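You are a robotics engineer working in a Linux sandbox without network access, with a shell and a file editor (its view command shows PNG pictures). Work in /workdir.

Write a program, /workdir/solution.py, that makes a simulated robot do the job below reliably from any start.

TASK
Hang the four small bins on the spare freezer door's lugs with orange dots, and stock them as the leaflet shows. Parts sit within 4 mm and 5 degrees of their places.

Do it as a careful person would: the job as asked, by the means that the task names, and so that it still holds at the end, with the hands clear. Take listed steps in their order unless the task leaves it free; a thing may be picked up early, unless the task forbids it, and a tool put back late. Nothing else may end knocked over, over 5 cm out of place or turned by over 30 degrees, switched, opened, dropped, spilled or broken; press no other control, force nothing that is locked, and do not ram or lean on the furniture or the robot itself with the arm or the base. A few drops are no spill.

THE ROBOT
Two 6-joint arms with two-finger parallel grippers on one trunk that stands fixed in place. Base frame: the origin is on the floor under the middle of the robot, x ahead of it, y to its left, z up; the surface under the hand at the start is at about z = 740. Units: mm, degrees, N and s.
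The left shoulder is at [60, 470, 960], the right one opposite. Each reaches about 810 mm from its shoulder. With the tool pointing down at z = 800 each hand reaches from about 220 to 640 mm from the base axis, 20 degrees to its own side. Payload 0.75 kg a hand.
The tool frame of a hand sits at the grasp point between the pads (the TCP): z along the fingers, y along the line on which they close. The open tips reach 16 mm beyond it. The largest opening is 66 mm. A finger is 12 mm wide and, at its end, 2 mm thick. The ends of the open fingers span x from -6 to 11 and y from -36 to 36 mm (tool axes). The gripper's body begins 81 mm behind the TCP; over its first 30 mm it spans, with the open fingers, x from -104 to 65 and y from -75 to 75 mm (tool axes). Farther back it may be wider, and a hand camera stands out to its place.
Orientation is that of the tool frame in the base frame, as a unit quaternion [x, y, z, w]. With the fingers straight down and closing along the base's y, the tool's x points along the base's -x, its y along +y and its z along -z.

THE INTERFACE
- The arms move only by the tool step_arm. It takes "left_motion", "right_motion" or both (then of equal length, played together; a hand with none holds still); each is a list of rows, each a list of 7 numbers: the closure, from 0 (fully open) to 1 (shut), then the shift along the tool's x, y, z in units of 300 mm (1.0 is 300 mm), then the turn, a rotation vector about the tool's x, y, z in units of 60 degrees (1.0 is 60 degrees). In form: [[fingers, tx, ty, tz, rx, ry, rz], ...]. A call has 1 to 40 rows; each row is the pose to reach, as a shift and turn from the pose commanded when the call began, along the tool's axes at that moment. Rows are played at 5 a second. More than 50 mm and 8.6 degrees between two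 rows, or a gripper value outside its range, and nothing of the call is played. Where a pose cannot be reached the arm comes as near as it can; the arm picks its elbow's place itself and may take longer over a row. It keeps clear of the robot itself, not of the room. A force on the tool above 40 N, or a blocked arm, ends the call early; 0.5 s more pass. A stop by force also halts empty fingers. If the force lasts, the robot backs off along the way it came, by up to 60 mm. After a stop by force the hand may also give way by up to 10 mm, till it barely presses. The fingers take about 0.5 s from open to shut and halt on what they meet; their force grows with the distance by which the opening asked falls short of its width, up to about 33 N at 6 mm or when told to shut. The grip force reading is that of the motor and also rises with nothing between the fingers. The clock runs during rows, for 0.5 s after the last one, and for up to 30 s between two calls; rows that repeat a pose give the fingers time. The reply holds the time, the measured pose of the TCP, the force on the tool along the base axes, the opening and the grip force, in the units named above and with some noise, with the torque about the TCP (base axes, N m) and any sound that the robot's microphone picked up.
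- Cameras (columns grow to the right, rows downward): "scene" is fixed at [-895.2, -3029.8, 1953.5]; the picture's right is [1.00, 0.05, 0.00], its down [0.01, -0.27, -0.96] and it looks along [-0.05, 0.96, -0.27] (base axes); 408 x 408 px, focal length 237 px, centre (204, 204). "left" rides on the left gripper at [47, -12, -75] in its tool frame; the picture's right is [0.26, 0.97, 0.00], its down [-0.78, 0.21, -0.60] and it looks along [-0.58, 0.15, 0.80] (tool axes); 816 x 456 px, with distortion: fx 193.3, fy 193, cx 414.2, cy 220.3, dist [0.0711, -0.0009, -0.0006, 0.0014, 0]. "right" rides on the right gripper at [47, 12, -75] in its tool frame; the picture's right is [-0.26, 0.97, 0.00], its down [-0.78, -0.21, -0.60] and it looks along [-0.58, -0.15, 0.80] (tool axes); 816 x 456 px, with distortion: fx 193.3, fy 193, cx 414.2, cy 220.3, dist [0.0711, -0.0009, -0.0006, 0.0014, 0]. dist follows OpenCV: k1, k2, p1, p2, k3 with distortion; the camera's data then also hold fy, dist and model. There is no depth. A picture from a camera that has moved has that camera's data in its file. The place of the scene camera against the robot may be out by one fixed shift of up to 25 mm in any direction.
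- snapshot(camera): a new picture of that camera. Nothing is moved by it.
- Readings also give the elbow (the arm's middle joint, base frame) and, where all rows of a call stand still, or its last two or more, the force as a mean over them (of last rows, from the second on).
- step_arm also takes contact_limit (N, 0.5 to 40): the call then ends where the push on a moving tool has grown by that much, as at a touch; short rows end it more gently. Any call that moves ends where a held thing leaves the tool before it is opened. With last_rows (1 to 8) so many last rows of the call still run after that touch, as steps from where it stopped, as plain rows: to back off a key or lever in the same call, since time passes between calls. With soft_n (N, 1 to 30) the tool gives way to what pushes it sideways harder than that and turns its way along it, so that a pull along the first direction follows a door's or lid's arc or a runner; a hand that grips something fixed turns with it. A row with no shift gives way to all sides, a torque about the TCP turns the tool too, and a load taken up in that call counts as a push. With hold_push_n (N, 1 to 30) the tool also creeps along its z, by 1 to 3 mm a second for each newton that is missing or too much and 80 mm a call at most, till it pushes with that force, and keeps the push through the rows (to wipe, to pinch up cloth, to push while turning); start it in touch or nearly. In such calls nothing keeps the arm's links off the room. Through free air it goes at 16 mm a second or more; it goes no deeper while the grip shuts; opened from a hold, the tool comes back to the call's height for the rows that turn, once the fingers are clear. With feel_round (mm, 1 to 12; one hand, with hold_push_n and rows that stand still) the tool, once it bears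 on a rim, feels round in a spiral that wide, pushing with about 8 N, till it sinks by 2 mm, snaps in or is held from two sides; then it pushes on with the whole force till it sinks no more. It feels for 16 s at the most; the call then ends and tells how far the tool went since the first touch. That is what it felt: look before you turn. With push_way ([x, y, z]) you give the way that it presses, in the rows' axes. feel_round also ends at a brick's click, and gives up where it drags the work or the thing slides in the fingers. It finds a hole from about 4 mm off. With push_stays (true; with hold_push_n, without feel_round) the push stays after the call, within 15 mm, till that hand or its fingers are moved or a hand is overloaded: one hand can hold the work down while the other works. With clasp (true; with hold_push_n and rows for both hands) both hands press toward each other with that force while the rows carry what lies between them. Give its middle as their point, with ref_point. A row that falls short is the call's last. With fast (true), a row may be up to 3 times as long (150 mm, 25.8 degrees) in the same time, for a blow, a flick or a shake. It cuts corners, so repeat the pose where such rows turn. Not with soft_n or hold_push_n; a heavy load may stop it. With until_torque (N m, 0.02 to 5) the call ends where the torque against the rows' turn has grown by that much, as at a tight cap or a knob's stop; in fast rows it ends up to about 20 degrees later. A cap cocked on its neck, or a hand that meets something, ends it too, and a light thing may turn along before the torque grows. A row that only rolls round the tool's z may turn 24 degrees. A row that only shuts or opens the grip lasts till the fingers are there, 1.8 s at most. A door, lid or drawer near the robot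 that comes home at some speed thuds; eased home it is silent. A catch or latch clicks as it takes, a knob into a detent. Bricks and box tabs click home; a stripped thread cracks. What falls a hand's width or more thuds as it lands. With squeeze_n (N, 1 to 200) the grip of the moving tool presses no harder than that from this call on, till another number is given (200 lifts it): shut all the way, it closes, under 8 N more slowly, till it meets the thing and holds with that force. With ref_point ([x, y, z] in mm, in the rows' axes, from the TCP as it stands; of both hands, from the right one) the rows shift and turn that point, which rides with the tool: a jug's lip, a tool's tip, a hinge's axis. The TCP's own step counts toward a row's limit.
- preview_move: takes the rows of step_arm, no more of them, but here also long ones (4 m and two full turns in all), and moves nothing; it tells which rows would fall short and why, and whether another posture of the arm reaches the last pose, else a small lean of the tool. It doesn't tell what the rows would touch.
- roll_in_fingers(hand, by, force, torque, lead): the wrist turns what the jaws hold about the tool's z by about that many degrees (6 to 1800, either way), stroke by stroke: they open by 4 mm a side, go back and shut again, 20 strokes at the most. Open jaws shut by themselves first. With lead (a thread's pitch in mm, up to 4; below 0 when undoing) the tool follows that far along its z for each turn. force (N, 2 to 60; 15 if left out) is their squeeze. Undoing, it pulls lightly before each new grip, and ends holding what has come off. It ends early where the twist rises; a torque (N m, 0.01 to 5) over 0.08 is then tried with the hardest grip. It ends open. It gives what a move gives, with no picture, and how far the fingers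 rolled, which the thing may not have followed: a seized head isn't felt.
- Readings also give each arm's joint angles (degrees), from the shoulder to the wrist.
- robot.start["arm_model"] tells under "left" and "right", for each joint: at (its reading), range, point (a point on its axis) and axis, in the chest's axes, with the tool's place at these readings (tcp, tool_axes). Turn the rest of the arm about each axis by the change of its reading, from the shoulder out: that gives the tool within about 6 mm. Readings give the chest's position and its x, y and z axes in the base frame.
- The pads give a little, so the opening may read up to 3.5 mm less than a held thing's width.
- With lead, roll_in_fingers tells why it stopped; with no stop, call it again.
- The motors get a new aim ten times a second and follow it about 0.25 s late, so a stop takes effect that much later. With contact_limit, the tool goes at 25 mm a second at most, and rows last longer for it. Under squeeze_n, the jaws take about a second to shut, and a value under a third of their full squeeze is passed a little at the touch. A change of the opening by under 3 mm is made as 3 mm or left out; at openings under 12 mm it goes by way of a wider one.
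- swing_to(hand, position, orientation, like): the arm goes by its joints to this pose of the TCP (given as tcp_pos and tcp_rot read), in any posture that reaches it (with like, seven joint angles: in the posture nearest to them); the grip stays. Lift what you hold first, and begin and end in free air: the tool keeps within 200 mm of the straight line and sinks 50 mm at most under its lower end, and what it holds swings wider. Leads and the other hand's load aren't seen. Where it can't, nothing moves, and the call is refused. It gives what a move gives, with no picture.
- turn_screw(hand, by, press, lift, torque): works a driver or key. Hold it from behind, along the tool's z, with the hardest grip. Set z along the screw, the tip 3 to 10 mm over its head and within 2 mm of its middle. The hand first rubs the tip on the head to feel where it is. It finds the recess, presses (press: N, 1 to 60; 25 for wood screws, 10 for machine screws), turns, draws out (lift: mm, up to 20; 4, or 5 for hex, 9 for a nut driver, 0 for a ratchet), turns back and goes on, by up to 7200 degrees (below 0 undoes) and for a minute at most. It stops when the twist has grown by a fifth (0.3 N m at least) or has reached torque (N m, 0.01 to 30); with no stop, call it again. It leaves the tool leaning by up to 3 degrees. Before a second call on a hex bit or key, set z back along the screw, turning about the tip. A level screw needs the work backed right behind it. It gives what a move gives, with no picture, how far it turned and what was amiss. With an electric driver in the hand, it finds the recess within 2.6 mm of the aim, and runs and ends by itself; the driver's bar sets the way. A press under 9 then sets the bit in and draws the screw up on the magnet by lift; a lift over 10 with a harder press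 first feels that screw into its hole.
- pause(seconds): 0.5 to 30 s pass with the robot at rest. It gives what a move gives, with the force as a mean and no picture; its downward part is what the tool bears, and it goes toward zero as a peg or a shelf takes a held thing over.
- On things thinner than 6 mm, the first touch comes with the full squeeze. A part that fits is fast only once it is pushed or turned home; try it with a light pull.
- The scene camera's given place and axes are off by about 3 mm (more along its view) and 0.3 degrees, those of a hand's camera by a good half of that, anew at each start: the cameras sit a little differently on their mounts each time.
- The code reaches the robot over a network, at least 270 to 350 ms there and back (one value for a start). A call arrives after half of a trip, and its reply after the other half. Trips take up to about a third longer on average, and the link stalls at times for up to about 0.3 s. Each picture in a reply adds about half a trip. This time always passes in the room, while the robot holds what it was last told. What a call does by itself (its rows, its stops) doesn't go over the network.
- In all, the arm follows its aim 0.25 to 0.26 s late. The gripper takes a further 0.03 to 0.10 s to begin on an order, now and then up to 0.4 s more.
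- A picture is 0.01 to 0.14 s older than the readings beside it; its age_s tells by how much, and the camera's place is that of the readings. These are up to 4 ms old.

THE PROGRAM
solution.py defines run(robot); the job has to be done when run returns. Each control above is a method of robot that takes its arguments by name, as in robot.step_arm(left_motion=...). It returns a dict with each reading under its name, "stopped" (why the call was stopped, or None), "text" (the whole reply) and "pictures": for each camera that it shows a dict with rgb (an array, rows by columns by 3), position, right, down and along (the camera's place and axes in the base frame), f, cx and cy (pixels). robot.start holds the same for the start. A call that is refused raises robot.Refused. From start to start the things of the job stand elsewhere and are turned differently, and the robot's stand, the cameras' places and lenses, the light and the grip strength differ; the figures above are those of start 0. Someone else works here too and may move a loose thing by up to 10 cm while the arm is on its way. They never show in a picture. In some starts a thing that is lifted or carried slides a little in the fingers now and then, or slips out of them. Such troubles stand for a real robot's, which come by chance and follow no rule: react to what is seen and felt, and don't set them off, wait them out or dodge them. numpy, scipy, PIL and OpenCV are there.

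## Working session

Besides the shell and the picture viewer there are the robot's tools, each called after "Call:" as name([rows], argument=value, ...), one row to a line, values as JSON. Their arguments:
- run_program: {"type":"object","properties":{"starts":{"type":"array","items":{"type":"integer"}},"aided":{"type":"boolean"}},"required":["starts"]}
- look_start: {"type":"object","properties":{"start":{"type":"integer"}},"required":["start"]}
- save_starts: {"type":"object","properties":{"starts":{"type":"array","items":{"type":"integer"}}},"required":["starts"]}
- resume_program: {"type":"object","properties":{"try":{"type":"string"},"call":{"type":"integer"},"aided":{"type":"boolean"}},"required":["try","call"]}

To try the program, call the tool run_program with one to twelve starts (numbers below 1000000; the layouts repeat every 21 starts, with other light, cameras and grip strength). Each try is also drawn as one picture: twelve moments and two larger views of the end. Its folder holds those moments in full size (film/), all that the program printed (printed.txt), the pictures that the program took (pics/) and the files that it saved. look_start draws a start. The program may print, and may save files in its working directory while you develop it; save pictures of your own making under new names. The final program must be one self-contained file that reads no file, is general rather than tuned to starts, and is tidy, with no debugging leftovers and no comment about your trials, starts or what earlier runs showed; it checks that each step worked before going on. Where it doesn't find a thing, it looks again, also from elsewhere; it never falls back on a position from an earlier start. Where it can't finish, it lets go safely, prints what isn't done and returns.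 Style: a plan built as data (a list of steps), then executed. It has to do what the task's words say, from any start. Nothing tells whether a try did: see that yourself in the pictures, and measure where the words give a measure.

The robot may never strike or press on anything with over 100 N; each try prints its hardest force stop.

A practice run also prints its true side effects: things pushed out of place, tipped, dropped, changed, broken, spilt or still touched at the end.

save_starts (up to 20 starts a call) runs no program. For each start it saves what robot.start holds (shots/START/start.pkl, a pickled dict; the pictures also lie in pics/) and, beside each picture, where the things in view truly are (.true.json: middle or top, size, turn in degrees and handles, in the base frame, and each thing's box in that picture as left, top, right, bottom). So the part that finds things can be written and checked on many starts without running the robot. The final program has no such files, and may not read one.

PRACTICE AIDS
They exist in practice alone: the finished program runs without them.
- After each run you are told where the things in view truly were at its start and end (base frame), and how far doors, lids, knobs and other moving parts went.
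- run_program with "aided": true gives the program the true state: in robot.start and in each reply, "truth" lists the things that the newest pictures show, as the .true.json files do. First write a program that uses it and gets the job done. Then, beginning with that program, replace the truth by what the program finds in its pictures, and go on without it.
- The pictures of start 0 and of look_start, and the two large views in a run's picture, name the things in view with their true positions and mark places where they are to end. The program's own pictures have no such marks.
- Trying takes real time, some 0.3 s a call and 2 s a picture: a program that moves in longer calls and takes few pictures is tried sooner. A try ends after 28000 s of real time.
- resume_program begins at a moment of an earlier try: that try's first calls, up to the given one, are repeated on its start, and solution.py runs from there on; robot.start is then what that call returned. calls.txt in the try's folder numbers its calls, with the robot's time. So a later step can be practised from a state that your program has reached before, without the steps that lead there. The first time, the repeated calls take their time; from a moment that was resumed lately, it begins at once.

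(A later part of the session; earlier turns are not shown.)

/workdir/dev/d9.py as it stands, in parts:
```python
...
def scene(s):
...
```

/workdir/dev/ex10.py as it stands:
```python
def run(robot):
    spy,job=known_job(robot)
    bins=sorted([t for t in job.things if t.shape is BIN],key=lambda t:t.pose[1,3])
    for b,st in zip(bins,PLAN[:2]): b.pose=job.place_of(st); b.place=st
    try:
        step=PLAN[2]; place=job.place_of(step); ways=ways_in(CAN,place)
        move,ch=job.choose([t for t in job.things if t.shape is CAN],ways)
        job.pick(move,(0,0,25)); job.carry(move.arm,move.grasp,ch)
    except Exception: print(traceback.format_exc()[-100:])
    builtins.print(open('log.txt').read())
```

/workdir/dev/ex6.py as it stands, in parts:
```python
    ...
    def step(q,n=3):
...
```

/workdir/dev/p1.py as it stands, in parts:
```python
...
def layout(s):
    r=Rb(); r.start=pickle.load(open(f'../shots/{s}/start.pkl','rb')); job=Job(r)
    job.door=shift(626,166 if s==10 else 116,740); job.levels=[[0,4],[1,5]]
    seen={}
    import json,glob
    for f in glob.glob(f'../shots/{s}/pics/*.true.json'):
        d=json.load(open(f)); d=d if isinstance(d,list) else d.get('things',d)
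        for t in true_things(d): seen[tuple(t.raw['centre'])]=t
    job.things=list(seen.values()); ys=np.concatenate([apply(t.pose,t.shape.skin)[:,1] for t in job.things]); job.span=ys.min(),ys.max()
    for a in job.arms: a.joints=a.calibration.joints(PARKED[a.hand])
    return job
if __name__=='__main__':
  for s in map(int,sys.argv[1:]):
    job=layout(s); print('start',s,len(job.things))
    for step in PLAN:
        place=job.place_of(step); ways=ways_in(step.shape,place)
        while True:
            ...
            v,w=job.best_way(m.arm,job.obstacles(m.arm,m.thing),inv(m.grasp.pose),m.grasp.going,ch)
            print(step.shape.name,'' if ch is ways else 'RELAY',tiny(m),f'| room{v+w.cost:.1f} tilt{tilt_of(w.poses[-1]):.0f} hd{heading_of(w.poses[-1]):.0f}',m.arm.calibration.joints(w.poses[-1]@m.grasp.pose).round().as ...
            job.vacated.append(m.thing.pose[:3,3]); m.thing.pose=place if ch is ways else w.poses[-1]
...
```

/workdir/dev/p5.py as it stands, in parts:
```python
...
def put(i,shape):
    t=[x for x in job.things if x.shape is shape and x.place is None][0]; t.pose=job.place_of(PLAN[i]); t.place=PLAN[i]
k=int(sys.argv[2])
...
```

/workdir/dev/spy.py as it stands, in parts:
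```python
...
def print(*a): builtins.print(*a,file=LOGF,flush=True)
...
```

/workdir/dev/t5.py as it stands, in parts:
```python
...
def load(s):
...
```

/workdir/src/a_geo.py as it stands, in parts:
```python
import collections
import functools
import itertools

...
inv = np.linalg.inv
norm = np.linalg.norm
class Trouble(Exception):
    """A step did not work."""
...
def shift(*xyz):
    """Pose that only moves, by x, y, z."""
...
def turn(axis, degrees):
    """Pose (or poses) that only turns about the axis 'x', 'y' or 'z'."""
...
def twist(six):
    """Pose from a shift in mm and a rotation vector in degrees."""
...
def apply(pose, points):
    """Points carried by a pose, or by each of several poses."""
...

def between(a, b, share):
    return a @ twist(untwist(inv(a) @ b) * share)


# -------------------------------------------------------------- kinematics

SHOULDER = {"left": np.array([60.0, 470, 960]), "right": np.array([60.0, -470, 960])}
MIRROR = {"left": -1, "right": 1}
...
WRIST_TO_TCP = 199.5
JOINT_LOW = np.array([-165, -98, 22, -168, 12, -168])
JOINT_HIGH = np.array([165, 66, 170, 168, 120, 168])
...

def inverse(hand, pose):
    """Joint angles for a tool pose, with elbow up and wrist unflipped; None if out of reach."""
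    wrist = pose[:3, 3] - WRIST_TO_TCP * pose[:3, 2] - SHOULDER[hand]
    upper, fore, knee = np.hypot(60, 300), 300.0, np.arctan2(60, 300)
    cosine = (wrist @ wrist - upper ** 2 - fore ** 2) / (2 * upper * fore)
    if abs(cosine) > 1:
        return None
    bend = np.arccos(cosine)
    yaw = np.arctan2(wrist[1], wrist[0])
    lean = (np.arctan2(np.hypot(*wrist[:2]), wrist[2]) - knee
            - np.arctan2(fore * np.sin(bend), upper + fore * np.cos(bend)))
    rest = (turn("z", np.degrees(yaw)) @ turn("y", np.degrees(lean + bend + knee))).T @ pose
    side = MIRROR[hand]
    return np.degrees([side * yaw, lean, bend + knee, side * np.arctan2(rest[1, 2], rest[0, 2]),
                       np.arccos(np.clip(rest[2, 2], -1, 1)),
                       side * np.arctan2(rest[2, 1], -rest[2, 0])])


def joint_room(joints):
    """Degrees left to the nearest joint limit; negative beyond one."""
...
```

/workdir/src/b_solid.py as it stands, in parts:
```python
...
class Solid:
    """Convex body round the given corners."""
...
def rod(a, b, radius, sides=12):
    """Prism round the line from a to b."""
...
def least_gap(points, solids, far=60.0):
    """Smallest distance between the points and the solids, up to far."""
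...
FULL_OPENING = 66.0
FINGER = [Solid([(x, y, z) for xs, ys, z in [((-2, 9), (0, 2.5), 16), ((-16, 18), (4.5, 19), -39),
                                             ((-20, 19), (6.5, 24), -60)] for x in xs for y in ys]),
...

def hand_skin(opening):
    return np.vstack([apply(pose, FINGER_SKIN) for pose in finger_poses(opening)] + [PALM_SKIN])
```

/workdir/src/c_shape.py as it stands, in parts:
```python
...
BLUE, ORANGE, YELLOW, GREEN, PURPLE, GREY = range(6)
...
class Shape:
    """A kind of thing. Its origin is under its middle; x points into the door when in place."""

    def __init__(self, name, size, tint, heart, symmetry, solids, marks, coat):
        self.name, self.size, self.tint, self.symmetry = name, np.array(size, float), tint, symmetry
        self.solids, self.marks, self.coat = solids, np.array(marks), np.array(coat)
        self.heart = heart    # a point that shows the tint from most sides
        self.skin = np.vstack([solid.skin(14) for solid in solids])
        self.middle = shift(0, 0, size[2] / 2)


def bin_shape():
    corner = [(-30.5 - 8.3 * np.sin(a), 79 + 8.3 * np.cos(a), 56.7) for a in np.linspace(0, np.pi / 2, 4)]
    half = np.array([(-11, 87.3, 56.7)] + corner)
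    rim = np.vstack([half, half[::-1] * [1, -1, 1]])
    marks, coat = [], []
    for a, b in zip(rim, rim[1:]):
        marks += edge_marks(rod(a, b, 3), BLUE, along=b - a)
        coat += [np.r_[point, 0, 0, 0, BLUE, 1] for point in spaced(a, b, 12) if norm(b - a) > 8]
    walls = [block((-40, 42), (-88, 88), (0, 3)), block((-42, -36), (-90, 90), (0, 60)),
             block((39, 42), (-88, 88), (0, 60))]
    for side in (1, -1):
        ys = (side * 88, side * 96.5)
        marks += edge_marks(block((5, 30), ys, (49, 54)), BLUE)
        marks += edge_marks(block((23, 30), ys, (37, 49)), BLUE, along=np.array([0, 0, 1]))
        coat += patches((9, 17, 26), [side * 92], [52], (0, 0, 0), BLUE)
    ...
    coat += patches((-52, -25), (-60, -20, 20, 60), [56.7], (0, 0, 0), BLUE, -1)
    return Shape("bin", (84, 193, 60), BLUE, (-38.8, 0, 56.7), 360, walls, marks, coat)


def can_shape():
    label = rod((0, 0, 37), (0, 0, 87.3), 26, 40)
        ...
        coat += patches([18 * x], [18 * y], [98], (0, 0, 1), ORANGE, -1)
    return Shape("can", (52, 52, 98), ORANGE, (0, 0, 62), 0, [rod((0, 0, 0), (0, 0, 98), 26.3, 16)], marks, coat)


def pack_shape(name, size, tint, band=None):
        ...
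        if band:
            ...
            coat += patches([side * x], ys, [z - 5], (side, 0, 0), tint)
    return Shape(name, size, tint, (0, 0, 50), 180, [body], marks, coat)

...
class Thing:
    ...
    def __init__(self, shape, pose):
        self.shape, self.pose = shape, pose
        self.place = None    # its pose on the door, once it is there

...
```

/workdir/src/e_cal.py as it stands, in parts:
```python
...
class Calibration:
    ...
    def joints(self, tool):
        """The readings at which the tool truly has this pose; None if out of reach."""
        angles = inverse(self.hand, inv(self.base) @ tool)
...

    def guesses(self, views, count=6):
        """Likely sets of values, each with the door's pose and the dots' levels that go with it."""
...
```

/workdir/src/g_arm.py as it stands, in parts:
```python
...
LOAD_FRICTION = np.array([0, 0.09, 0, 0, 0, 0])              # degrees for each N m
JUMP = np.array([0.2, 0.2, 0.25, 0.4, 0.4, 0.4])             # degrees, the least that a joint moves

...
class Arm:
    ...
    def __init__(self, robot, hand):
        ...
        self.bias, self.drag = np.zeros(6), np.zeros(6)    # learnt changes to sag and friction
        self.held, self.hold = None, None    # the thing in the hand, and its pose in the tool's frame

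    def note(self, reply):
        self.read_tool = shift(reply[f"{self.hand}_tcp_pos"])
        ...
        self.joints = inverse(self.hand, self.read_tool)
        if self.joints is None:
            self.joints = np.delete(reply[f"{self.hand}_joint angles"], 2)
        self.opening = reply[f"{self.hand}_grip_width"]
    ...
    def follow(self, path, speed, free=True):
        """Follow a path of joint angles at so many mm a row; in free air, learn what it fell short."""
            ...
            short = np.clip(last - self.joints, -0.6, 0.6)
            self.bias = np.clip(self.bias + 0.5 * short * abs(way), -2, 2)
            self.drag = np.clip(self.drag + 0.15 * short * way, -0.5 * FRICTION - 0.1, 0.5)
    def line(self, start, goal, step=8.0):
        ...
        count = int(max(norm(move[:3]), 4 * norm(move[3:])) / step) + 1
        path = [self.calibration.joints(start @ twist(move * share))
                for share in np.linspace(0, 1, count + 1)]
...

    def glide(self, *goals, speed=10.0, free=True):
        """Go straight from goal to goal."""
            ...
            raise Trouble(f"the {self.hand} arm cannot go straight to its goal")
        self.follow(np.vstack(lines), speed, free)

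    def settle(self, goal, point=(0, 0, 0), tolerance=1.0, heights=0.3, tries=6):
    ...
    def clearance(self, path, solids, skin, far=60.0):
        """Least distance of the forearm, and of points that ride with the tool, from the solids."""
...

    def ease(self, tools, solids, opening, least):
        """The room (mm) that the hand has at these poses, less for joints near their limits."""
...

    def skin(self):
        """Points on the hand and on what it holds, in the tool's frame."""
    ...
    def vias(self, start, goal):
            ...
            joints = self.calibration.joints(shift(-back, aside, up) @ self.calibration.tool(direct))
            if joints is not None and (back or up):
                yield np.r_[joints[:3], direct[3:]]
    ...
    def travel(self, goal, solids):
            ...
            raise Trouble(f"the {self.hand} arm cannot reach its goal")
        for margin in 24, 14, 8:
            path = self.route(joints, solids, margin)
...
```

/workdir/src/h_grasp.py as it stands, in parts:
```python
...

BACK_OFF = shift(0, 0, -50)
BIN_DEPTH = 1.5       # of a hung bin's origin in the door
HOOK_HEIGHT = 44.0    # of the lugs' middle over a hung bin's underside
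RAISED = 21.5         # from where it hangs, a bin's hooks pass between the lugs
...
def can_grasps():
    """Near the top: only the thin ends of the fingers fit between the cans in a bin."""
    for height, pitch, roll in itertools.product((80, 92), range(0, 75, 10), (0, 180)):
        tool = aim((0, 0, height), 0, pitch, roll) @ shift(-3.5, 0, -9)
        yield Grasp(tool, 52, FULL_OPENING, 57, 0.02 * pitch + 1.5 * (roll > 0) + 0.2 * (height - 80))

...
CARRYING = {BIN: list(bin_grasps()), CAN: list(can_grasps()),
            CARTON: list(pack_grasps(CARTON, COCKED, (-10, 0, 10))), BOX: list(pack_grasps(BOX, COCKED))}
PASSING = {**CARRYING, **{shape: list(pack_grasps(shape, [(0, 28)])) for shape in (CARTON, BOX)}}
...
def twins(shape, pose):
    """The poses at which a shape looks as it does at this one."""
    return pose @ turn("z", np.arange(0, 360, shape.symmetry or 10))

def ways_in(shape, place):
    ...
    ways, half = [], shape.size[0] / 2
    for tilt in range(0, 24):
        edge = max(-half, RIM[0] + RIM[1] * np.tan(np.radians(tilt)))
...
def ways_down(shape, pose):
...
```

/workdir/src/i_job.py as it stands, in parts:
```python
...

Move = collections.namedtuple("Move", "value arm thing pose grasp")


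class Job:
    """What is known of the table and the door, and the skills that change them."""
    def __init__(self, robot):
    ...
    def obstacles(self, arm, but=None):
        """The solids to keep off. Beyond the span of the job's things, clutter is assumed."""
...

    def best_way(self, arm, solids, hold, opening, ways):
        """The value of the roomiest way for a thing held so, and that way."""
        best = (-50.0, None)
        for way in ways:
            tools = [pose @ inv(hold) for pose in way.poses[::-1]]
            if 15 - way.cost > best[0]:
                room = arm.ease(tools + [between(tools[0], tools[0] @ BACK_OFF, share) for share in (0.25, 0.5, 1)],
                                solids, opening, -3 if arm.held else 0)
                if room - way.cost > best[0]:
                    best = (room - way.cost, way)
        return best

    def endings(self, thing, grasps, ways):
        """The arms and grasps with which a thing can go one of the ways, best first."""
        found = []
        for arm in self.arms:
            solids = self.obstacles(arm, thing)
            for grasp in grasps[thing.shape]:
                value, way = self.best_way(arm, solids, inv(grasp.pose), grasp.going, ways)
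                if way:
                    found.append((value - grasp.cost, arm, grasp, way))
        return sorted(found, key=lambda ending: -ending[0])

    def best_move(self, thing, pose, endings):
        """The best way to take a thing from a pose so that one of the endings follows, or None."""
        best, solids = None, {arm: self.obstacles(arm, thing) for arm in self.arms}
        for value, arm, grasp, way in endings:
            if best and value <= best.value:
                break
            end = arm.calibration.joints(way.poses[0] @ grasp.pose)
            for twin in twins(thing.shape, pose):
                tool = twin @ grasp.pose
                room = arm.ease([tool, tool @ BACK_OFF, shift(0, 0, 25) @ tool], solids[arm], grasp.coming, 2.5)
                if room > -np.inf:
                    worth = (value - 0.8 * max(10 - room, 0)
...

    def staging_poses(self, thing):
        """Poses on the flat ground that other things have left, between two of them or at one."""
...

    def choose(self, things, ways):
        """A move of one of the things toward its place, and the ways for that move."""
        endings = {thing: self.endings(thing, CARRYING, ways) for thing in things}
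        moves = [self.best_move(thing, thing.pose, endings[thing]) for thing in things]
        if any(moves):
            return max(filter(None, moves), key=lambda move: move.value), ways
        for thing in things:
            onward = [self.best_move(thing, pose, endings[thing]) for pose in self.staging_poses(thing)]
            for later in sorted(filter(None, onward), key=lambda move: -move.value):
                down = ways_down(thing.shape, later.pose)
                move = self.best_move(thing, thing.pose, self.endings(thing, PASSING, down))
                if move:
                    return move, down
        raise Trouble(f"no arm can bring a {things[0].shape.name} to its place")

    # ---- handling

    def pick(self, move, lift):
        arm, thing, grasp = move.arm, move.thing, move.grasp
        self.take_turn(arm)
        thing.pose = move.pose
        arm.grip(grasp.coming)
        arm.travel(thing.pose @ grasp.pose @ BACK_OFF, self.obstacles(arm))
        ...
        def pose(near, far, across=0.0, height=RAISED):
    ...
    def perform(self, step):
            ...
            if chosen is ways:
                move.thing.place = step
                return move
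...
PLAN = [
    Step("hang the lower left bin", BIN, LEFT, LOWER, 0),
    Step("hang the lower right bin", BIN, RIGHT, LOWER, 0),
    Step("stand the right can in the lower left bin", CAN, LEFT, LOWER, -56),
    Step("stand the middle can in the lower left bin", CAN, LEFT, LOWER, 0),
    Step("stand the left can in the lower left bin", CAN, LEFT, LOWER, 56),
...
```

View /workdir/pics/m.png

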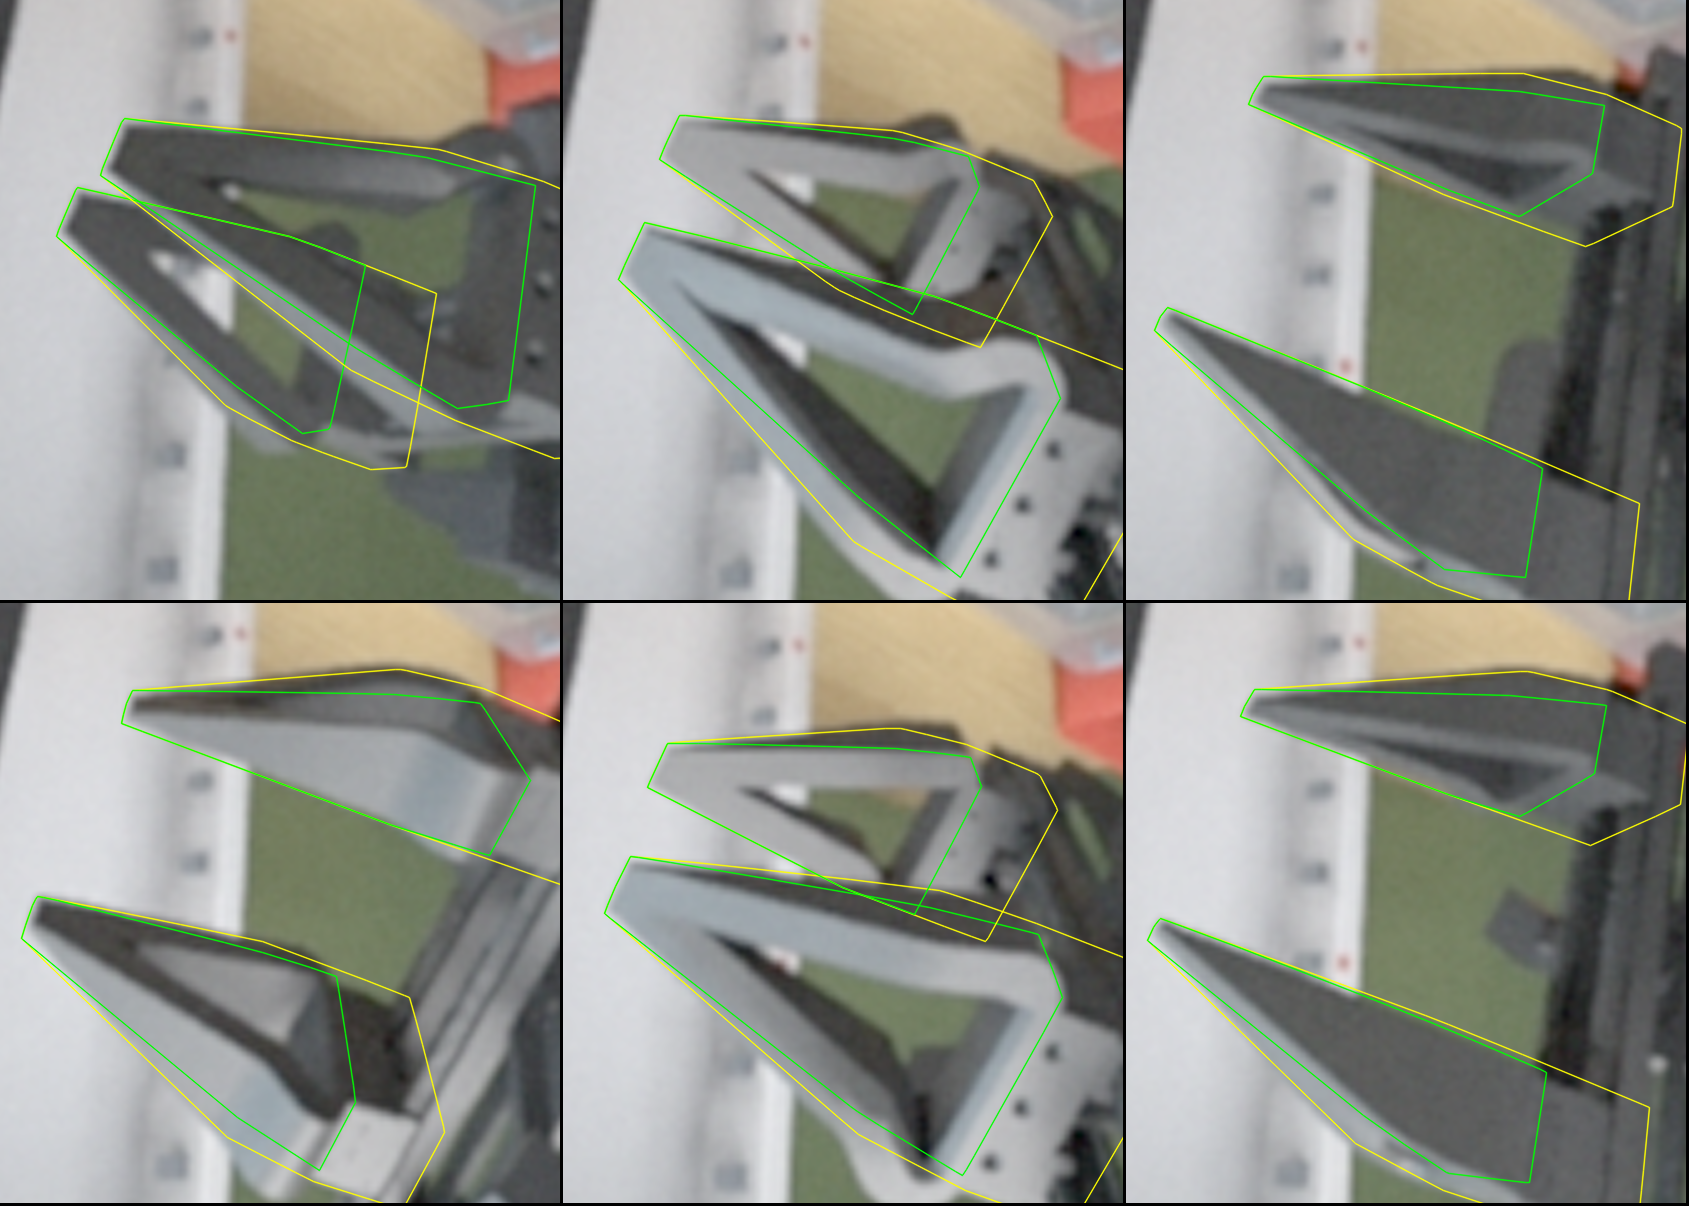

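```bash
cd /workdir/dev; python3 - <<'E'
import json,glob
for s in range(20):
    seen={}
    for f in glob.glob(f'../shots/{s}/pics/*.true.json'):
        d=json.load(open(f)); d=d if isinstance(d,list) else d.get('things',d)
        for t in d: seen[t['name'],tuple(t['centre'])]=t
    g=lambda k:' '.join(f"({t['centre'][0]:.0f},{t['centre'][1]:.0f}"+(f"/{(t['yaw']+180)%180-90:.0f})" if 'can' not in k else ')') for t in seen.values() if k in t['name'])
    print(s,'D',g('spare'),'B',g('small door')[:14],'C',g('nectar can'),'K',g('lemon'),'X',g('pop box'))
E
```

```text
0 D  B (397,451/0) (3 C (399,35) (399,-49) (410,-142) K (399,-233/3) (475,-233/-14) X (499,-35/2)
1 D (685,116/0) B (397,451/0) (3 C (399,35) (399,-49) (399,-133) K (399,-233/3) (484,-243/-65) X (499,-35/2)
2 D  B (397,451/0) (3 C (399,35) (399,-49) (624,-194) K (399,-233/3) (488,-234/-61) X (499,-35/2)
3 D  B (397,451/0) (3 C (416,29) (391,-63) (376,-161) K (395,-247/4) (488,-201/-85) X (491,-46/3)
4 D  B (397,451/0) (3 C (399,35) (399,-49) (426,-127) K (399,-233/3) (611,-202/-30) X (499,-35/2)
5 D (685,116/0) B (397,451/0) (3 C (399,35) (399,-49) (380,-145) K (399,-233/3) (508,-202/-8) X (499,-35/2)
6 D  B (397,451/0) (3 C (395,23) (396,-61) K (398,-245/4) (501,-229/-87) X (496,-45/3)
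7 D  B (390,439/1) (3 C (399,35) (399,-49) (601,-211) K (398,-218/70) (488,-199/8) X (499,-35/2)
8 D  B (387,423/1) (3 C (399,35) (399,-49) (399,-133) K (399,-233/3) (499,-209/-2) X (499,-35/2)
9 D  B (397,451/0) (3 C (397,40) (394,-44) (406,-126) K (388,-228/1) (488,-207/-4) X (495,-33/0)
10 D  B (397,501/0) (3 C (399,85) (399,1) (522,-121) K (399,-183/3) (393,-264/86) X (499,15/2)
11 D  B (397,451/0) (3 C (399,35) (399,-49) (382,-139) K (606,-185/-24) (496,-239/-36) X (499,-35/2)
12 D (685,116/0) B (395,442/0) (3 C (400,16) (382,-78) (633,-237) K (378,-217/69) (462,-268/-15) X (483,-73/-3)
13 D  B (397,451/0) (3 C (395,33) (395,-51) (395,-135) K (411,-230/3) (501,-237/-72) X (495,-37/2)
14 D (685,116/0) B (397,451/0) (3 C (397,22) (397,-62) (380,-143) K (397,-246/3) (497,-222/-2) X (497,-48/2)
15 D  B (397,451/0) (3 C (397,37) (386,-56) K (421,-236/3) (488,-214/-1) X (486,-40/3)
16 D (685,116/0) B (391,443/1) (3 C (429,34) (399,-49) (499,-242) K (389,-233/-6) (616,-211/46) X (499,-35/2)
17 D  B (397,451/0) (3 C (399,35) (399,-49) (399,-133) K (427,-227/30) (462,-307/-90) X (499,-35/2)
18 D  B (397,451/0) (3 C (394,16) (395,-68) (377,-147) K (397,-252/4) (491,-196/27) X (495,-53/3)
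19 D  B (397,451/0) (3 C (396,27) (384,-57) (385,-141) K (386,-241/4) (610,-214/-57) X (484,-41/3)
```

```bash
cd /workdir/src && python3 - <<'E'
def sub(f,a,b,n=1):
    s=open(f).read(); assert a in s,(f,a); open(f,'w').write(s.replace(a,b) if n==0 else s.replace(a,b,n))
def cut(f,a,b,new):
    s=open(f).read(); i=s.index(a); j=s.index(b,i) if b else len(s); open(f,'w').write(s[:i]+new+s[j:])
sub('a_geo.py','import collections\n','import collections\nimport copy\n')
cut('a_geo.py','def inverse(hand',None,'''def inverse(hand, pose):
    """Joint angles for one or several tool poses, elbow up and wrist unflipped; NaN if out of reach."""
    x, y, z = np.moveaxis(pose[..., :3, 3] - WRIST_TO_TCP * pose[..., :3, 2] - SHOULDER[hand], -1, 0)
    upper, fore, knee = np.hypot(60, 300), 300.0, np.arctan2(60, 300)
    cosine = (x * x + y * y + z * z - upper ** 2 - fore ** 2) / (2 * upper * fore)
    bend = np.arccos(np.where(abs(cosine) > 1, np.nan, cosine))
    yaw = np.arctan2(y, x)
    lean = np.arctan2(np.hypot(x, y), z) - knee - np.arctan2(fore * np.sin(bend), upper + fore * np.cos(bend))
    rest = turn("y", -np.degrees(lean + bend + knee)) @ turn("z", -np.degrees(yaw)) @ pose
    side = MIRROR[hand]
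    return np.degrees(np.stack([side * yaw, lean, bend + knee, side * np.arctan2(rest[..., 1, 2], rest[..., 0, 2]),
                                np.arccos(np.clip(rest[..., 2, 2], -1, 1)),
                                side * np.arctan2(rest[..., 2, 1], -rest[..., 2, 0])], axis=-1))


def joint_room(joints):
    """Degrees left to the nearest joint limit; negative beyond one."""
    return np.nan_to_num(np.minimum(joints - JOINT_LOW, JOINT_HIGH - joints).min(axis=-1), nan=-99.0)
''')
cut('a_geo.py','def between(','# -------------------------------------------------------------- kin','')
cut('e_cal.py','        """The readings at which the tool truly','    def guesses','''        """The readings at which the tool truly has this pose, or these poses."""
        return inverse(self.hand, inv(self.base) @ tool) - self.zeros

''')
cut('b_solid.py','FINGER = [','PALM = ','''FINGER = [Solid([(x, y, z) for x, ys, z in [(-2, (0, 2.5), 16), (9, (0, 2.5), 16), (18, (4.5, 20.5), -39),
                                            (-16, (4.5,), -39), (-23, (25.5,), -46),
                                            (-22, (6.5, 26), -60), (19, (6.5, 25), -60)] for y in ys]),
          Solid([(x, y, z) for xs, z in [((0, 18), -41), ((0, 25), -49), ((-22, 25), -57),
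                                         ((-22, 19), -81)] for x in xs for y in (6.5, 25)])]
''')
sub('b_solid.py','def hand_skin','@functools.lru_cache(64)\ndef hand_skin')
sub('c_shape.py','''    def __init__(self, name, size, tint, heart, symmetry, solids, marks, coat):''','''    def __init__(self, name, size, tint, heart, symmetry, solids, marks, coat, squeeze, give=0.0):''')
sub('c_shape.py','''        self.middle = shift(0, 0, size[2] / 2)
''','''        self.middle = shift(0, 0, size[2] / 2)
        self.squeeze = squeeze    # the grip (N) that it bears, which makes it thinner by give (mm)
        self.gripped = copy.copy(self)
        self.gripped.marks = self.marks * np.r_[1 - give / size[0], np.ones(15)]
''')
sub('c_shape.py','360, walls, marks, coat)','360, walls, marks, coat, 200)')
sub('c_shape.py','''    return Shape("can", (52, 52, 98), ORANGE, (0, 0, 62), 0, [rod((0, 0, 0), (0, 0, 98), 26.3, 16)], marks, coat)''','''    body = rod((0, 0, 0), (0, 0, 98), 26.3, 16)
    return Shape("can", (52, 52, 98), ORANGE, (0, 0, 62), 0, [body], marks, coat, 24)''')
sub('c_shape.py','180, [body], marks, coat)','180, [body], marks, coat, 15, 2.0)')
sub('c_shape.py','''        self.place = None    # its pose on the door, once it is there''','''        self.step = None    # the step that has put it on the door''')

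f='g_arm.py'
sub(f,'''        if self.joints is None:
''','''        if np.isnan(self.joints).any():
''')
sub(f,'''        self.held, self.hold = None, None    # the thing in the hand, and its pose in the tool's frame
''','''        self.held, self.hold = None, None    # the thing in the hand, and its pose in the tool's frame
        self.grasp, self.trail = None, []    # the last grasp, and the postures since it was in free air
''')
sub(f,'short * abs(way), -2, 2)','short * abs(way), -0.9, 0.9)')
cut(f,'        path = [self.calibration.joints(start @ twist','    def glide','''        path = self.calibration.joints(start @ np.array([twist(move * k / count) for k in range(count + 1)]))
        if joint_room(path[1:]).min() > -5 and abs(np.diff(path, axis=0)).max() < 3 * step:
            return path[1:]
        return None

''')
sub(f,'''        self.follow(np.vstack(lines), speed, free)
''','''        self.trail += [self.joints] + list(np.vstack(lines))[:-1]
        self.follow(np.vstack(lines), speed, free)

    def retrace(self):
        """Back out along the way by which the hand has glided in."""
        trail, self.trail = self.trail, []
        if trail:
            self.follow(trail[::-1], 8, free=False)
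''')
cut(f,'    def ease(self','    def skin(self','''    def easiest(self, runs, costs, solids, opening, least):
        """Value and index of the best of several runs of tool poses, each with its tightest first.

        The value is the room (mm) that the hand has, less the cost and less for joints near their limits.
        """
        paths = self.calibration.joints(runs)
        limits = joint_room(paths).min(axis=1)
        costs = costs + 0.5 * np.maximum(14 - limits, 0)
        best, skin = (-np.inf, None), hand_skin(opening)
        for k in np.argsort(costs):
            needed = max(least, best[0] + costs[k])
            if (limits[k] >= min(least, 0) and needed < AMPLE
                    and least_gap(apply(runs[k, 0], skin), solids, needed + 0.1) > needed):
                room = self.clearance(paths[k], solids, skin, AMPLE)
                if room > needed:
                    best = (room - costs[k], k)
        return best

''')
sub(f,"JUMP = np","AMPLE = 12.0                                                 # mm of room beyond which more is no better\nJUMP = np")
sub(f,'''            if joints is not None and (back or up):''','''            if joint_room(joints) > -99 and (back or up):''')
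sub(f,'''        for margin in 24, 14, 8:''','''        self.trail = []
        for margin in 24, 14, 8:''')

f='h_grasp.py'
sub(f,'itertools.product((80, 92), range(0, 75, 10), (0, 180))','itertools.product((76, 85, 93), range(0, 75, 5), (0, 180))')
sub(f,'57, 0.02 * pitch + 1.5 * (roll > 0) + 0.2 * (height - 80))','56, 0.02 * pitch + 1.5 * (roll > 0) + 0.012 * (height - 76) ** 2)')
sub(f,'shape.symmetry or 10','shape.symmetry or 5')
sub(f,'for tilt in range(0, 24):','for tilt in (0, 4, 8, *range(10, 23)):')

f='i_job.py'
cut(f,'    def best_way(self','    def staging_poses','''    def best_way(self, arm, solids, hold, opening, ways):
        """The value of the roomiest way for a thing held so, and that way."""
        tools = np.array([way.poses[::-1] for way in ways]) @ inv(hold)
        value, index = arm.easiest(np.concatenate([tools, tools[:, :1] @ LEAVING], axis=1),
                                   np.array([way.cost for way in ways]), solids, opening, -3 if arm.held else 0)
        return value, None if index is None else ways[index]

    def endings(self, thing, grasps, ways):
        """The arms and grasps with which a thing can go one of the ways, best first."""
        found = []
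        for arm in self.arms:
            solids = self.obstacles(arm, thing)
            for grasp in grasps[thing.shape]:
                value, way = self.best_way(arm, solids, inv(grasp.pose), grasp.going, ways)
                if way:
                    found.append((value - grasp.cost, arm, grasp, way))
        return sorted(found, key=lambda ending: -ending[0])

    def best_move(self, thing, pose, endings):
        """The best way to take a thing from a pose so that one of the endings follows."""
        best, poses = NO_MOVE, twins(thing.shape, pose)
        solids = {arm: self.obstacles(arm, thing) for arm in self.arms}
        for value, arm, grasp, way in endings:
            if value <= best.value:
                break
            tools = poses @ grasp.pose
            swing = abs(arm.calibration.joints(tools) - arm.calibration.joints(way.poses[0] @ grasp.pose))
            ease, index = arm.easiest(np.stack([tools, tools @ BACK_OFF, shift(0, 0, 25) @ tools], axis=1),
                                      0.012 * np.nansum(swing, axis=1), solids[arm], grasp.coming, 2.5)
            if value + 0.8 * (ease - AMPLE) > best.value:
                best = Move(value + 0.8 * (ease - AMPLE), arm, thing, poses[index], grasp)
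        return best

''')
cut(f,'    def choose(self','    # ---- handling','''    def choose(self, things, ways):
        """A move of one of the things toward its place, and the ways for that move.

        A thing that is awkward to take straight there is first set down where it is easier to take.
        """
        endings = self.endings(things[0], CARRYING, ways)
        best = max((self.best_move(thing, thing.pose, endings) for thing in things), key=lambda move: move.value), ways
        worth = best[0].value
        for thing in things if endings and worth < endings[0][0] - DETOUR else ():
            onward = [self.best_move(thing, pose, endings) for pose in self.staging_poses(thing)]
            for later in sorted(onward, key=lambda move: -move.value):
                if later.value - DETOUR <= worth:
                    break
                down = ways_down(thing.shape, later.pose)
                move = self.best_move(thing, thing.pose, self.endings(thing, PASSING, down))
                if min(later.value - DETOUR, move.value) > worth:
                    best, worth = (move, down), min(later.value - DETOUR, move.value)
        if best[0] is NO_MOVE:
            raise Trouble(f"no arm can bring a {things[0].shape.name} to its place")
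        return best

''')
sub(f,'''Move = collections.namedtuple("Move", "value arm thing pose grasp")
''','''Move = collections.namedtuple("Move", "value arm thing pose grasp")
NO_MOVE = Move(-np.inf, None, None, None, None)
DETOUR = 5.0    # mm of room that setting a thing down on the way must gain
''')
sub('h_grasp.py','''BACK_OFF = shift(0, 0, -50)
''','''BACK_OFF = shift(0, 0, -50)
LEAVING = np.array([shift(0, 0, -12), shift(0, 0, -25), BACK_OFF])
''')
sub(f,'.place is None','.step is None',0); sub(f,'thing.place = step','thing.step = step')
E
cd ../dev; sed -i 's/\.place is None/.step is None/g; s/\.place=/.step=/g' p1.py p5.py ex10.py
python3 - <<'E'
s=open('p1.py').read()
s=s.replace("    job.things=list(seen.values());","""    job.things=list(seen.values())
    if len(job.things)<10:
        for t in scene(s)[1]:
            if min(norm(t.pose[:3,3]-u.pose[:3,3]) for u in job.things)>20: job.things.append(t)
    pass;""")
s=s.replace("    for step in PLAN:\n","    import os\n    order=eval(os.environ.get('O','range(10)'))\n    for step in [PLAN[i] for i in order]:\n")
s=s.replace("print(step.shape.name,","print(step.shape.name,step.across,")
open('p1.py','w').write(s)
E
O=0,1,4,3,2,6,5,7,8,9 python3 p1.py 0 2>&1 | cut -c1-200 > o1.txt & O=0,1,2,3,4,5,6,7,8,9 python3 p1.py 0  2>&1 | cut -c1-200; wait; cat o1.txt
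```

```text
start 0 10
bin 0  l v-0.6 from[503. 239.] hd0 tcp[-17. -87.  59.] z[ 0.6  0.  -0.8] x[0.8 0.  0.6] | room0.5 tilt0 hd0 [  37   49   60  -29   46 -127] 0.1s
bin 0  l v-8.7 from[397. 239.] hd0 tcp[-17.  87.  59.] z[ 0.6  0.  -0.8] x[0.8 0.  0.6] | room-0.2 tilt0 hd0 [  41   53   43  -26   59 -131] 0.1s
can -56  l v8.7 from[399.  35.] hd-105 tcp[-5.  0. 93.] z[ 0.8  0.  -0.6] x[-0.6  0.  -0.8] | room12.0 tilt0 hd-50 [ 21  39  79  55  27 -71] 2.1s
can 0  l v1.4 from[399. -49.] hd-80 tcp[-7.  0. 82.] z[ 0.9  0.  -0.3] x[-0.3  0.  -0.9] | room3.8 tilt0 hd-40 [  16   37   99  136   33 -149] 1.7s
can 56  l v-6.2 from[ 410. -142.] hd-49 tcp[ -4.   0. 102.] z[ 0.7  0.  -0.7] x[-0.7  0.  -0.7] | room1.2 tilt0 hd50 [ 32  51  52 -46  76  94] 1.7s
carton -42  r v-4.2 from[ 475. -233.] hd166 tcp[-4.  5. 97.] z[ 0.3  0.3 -0.9] x[ 0.1 -1.  -0.2] | room6.9 tilt17 hd0 [ 42  56  30 -11  60 -50] 4.0s
carton 42 RELAY r v10.4 from[ 399. -233.] hd3 tcp[-0.  1. 80.] z[ 0.   0.1 -1. ] x[-0.   1.   0.1] | room12.0 tilt0 hd0 [ 53  51  54   3  71 142] 4.0s
carton 42  l v2.0 from[399.  -7.] hd0 tcp[-4. -8. 96.] z[ 0.3 -0.3 -0.9] x[-0.1 -1.   0.2] | room9.2 tilt15 hd0 [ 40  54  33  -8  60 128] 3.1s
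bin 0 RELAY l v5.3 from[397. 451.] hd0 tcp[-17. -87.  59.] z[ 0.6  0.  -0.8] x[0.8 0.  0.6] | room12.0 tilt0 hd20 [ 50  38  91 -47  48 -78] 0.8s
bin 0  l v-1.0 from[450. 239.] hd20 tcp[-18. -87.  61.] z[ 0.6  0.  -0.8] x[0.8 0.  0.6] | room1.3 tilt0 hd0 [  38   40   43  -26   66 -137] 0.1s
bin 0 RELAY l v7.2 from[503. 451.] hd0 tcp[-19. -87.  63.] z[ 0.8  0.  -0.6] x[0.6 0.  0.8] | room12.0 tilt0 hd20 [ 52  43  90 -67  53 -62] 0.5s
bin 0  l v-3.8 from[476. 239.] hd20 tcp[-19.  87.  65.] z[ 0.9  0.  -0.5] x[0.5 0.  0.9] | room2.1 tilt0 hd0 [  45   38   48  -49   55 -120] 0.0s
box 0  l v4.6 from[499. -35.] hd2 tcp[ -4.  -1. 103.] z[ 0.2 -0.4 -0.9] x[ 0.1  0.9 -0.4] | room12.0 tilt13 hd0 [ 20  26  58  16  62 -80] 1.3s
start 0 10
bin 0  l v-0.6 from[503. 239.] hd0 tcp[-17. -87.  59.] z[ 0.6  0.  -0.8] x[0.8 0.  0.6] | room0.5 tilt0 hd0 [  37   49   60  -29   46 -127] 0.1s
bin 0  l v-8.7 from[397. 239.] hd0 tcp[-17.  87.  59.] z[ 0.6  0.  -0.8] x[0.8 0.  0.6] | room-0.2 tilt0 hd0 [  41   53   43  -26   59 -131] 0.1s
can 56  l v9.2 from[399.  35.] hd-0 tcp[-4.  0. 94.] z[ 0.7  0.  -0.7] x[-0.7  0.  -0.7] | room12.0 tilt0 hd35 [ 31  43  69 -50  58  90] 2.5s
can 0  l v1.2 from[399. -49.] hd-10 tcp[-6.  0. 84.] z[ 0.9  0.  -0.5] x[-0.5  0.  -0.9] | room3.3 tilt0 hd35 [ 40  52  62 -66  66 104] 2.1s
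can -56  l v-4.4 from[ 410. -142.] hd-69 tcp[ -4.   0. 102.] z[ 0.7  0.  -0.7] x[-0.7  0.  -0.7] | room2.4 tilt0 hd-55 [ 21  41  71  42  36 -62] 1.1s
carton 42 RELAY r v8.5 from[ 399. -233.] hd-177 tcp[-0. -9. 78.] z[ 0.   0.6 -0.8] x[-0.   0.8  0.6] | room12.0 tilt0 hd0 [44 38 89 54 35 93] 4.1s
carton 42  l v2.0 from[399.  -7.] hd0 tcp[-4. -8. 96.] z[ 0.3 -0.3 -0.9] x[-0.1 -1.   0.2] | room9.2 tilt15 hd0 [ 40  54  33  -8  60 128] 3.3s
carton -42  r v-2.1 from[ 475. -233.] hd-14 tcp[-4. 13. 98.] z[ 0.3  0.3 -0.9] x[ 0.1 -0.9 -0.3] | room7.5 tilt16 hd0 [ 41  56  31  -5  56 -53] 3.1s
bin 0 RELAY l v5.3 from[397. 451.] hd0 tcp[-17. -87.  59.] z[ 0.6  0.  -0.8] x[0.8 0.  0.6] | room12.0 tilt0 hd20 [ 50  38  91 -47  48 -78] 0.8s
bin 0  l v-1.0 from[450. 239.] hd20 tcp[-18. -87.  61.] z[ 0.6  0.  -0.8] x[0.8 0.  0.6] | room1.3 tilt0 hd0 [  38   40   43  -26   66 -137] 0.1s
bin 0 RELAY l v7.2 from[503. 451.] hd0 tcp[-19. -87.  63.] z[ 0.8  0.  -0.6] x[0.6 0.  0.8] | room12.0 tilt0 hd20 [ 52  43  90 -67  53 -62] 0.5s
bin 0  l v-3.8 from[476. 239.] hd20 tcp[-19.  87.  65.] z[ 0.9  0.  -0.5] x[0.5 0.  0.9] | room2.1 tilt0 hd0 [  45   38   48  -49   55 -120] 0.0s
box 0  l v4.6 from[499. -35.] hd2 tcp[ -4.  -1. 103.] z[ 0.2 -0.4 -0.9] x[ 0.1  0.9 -0.4] | room12.0 tilt13 hd0 [ 20  26  58  16  62 -80] 1.2s
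```

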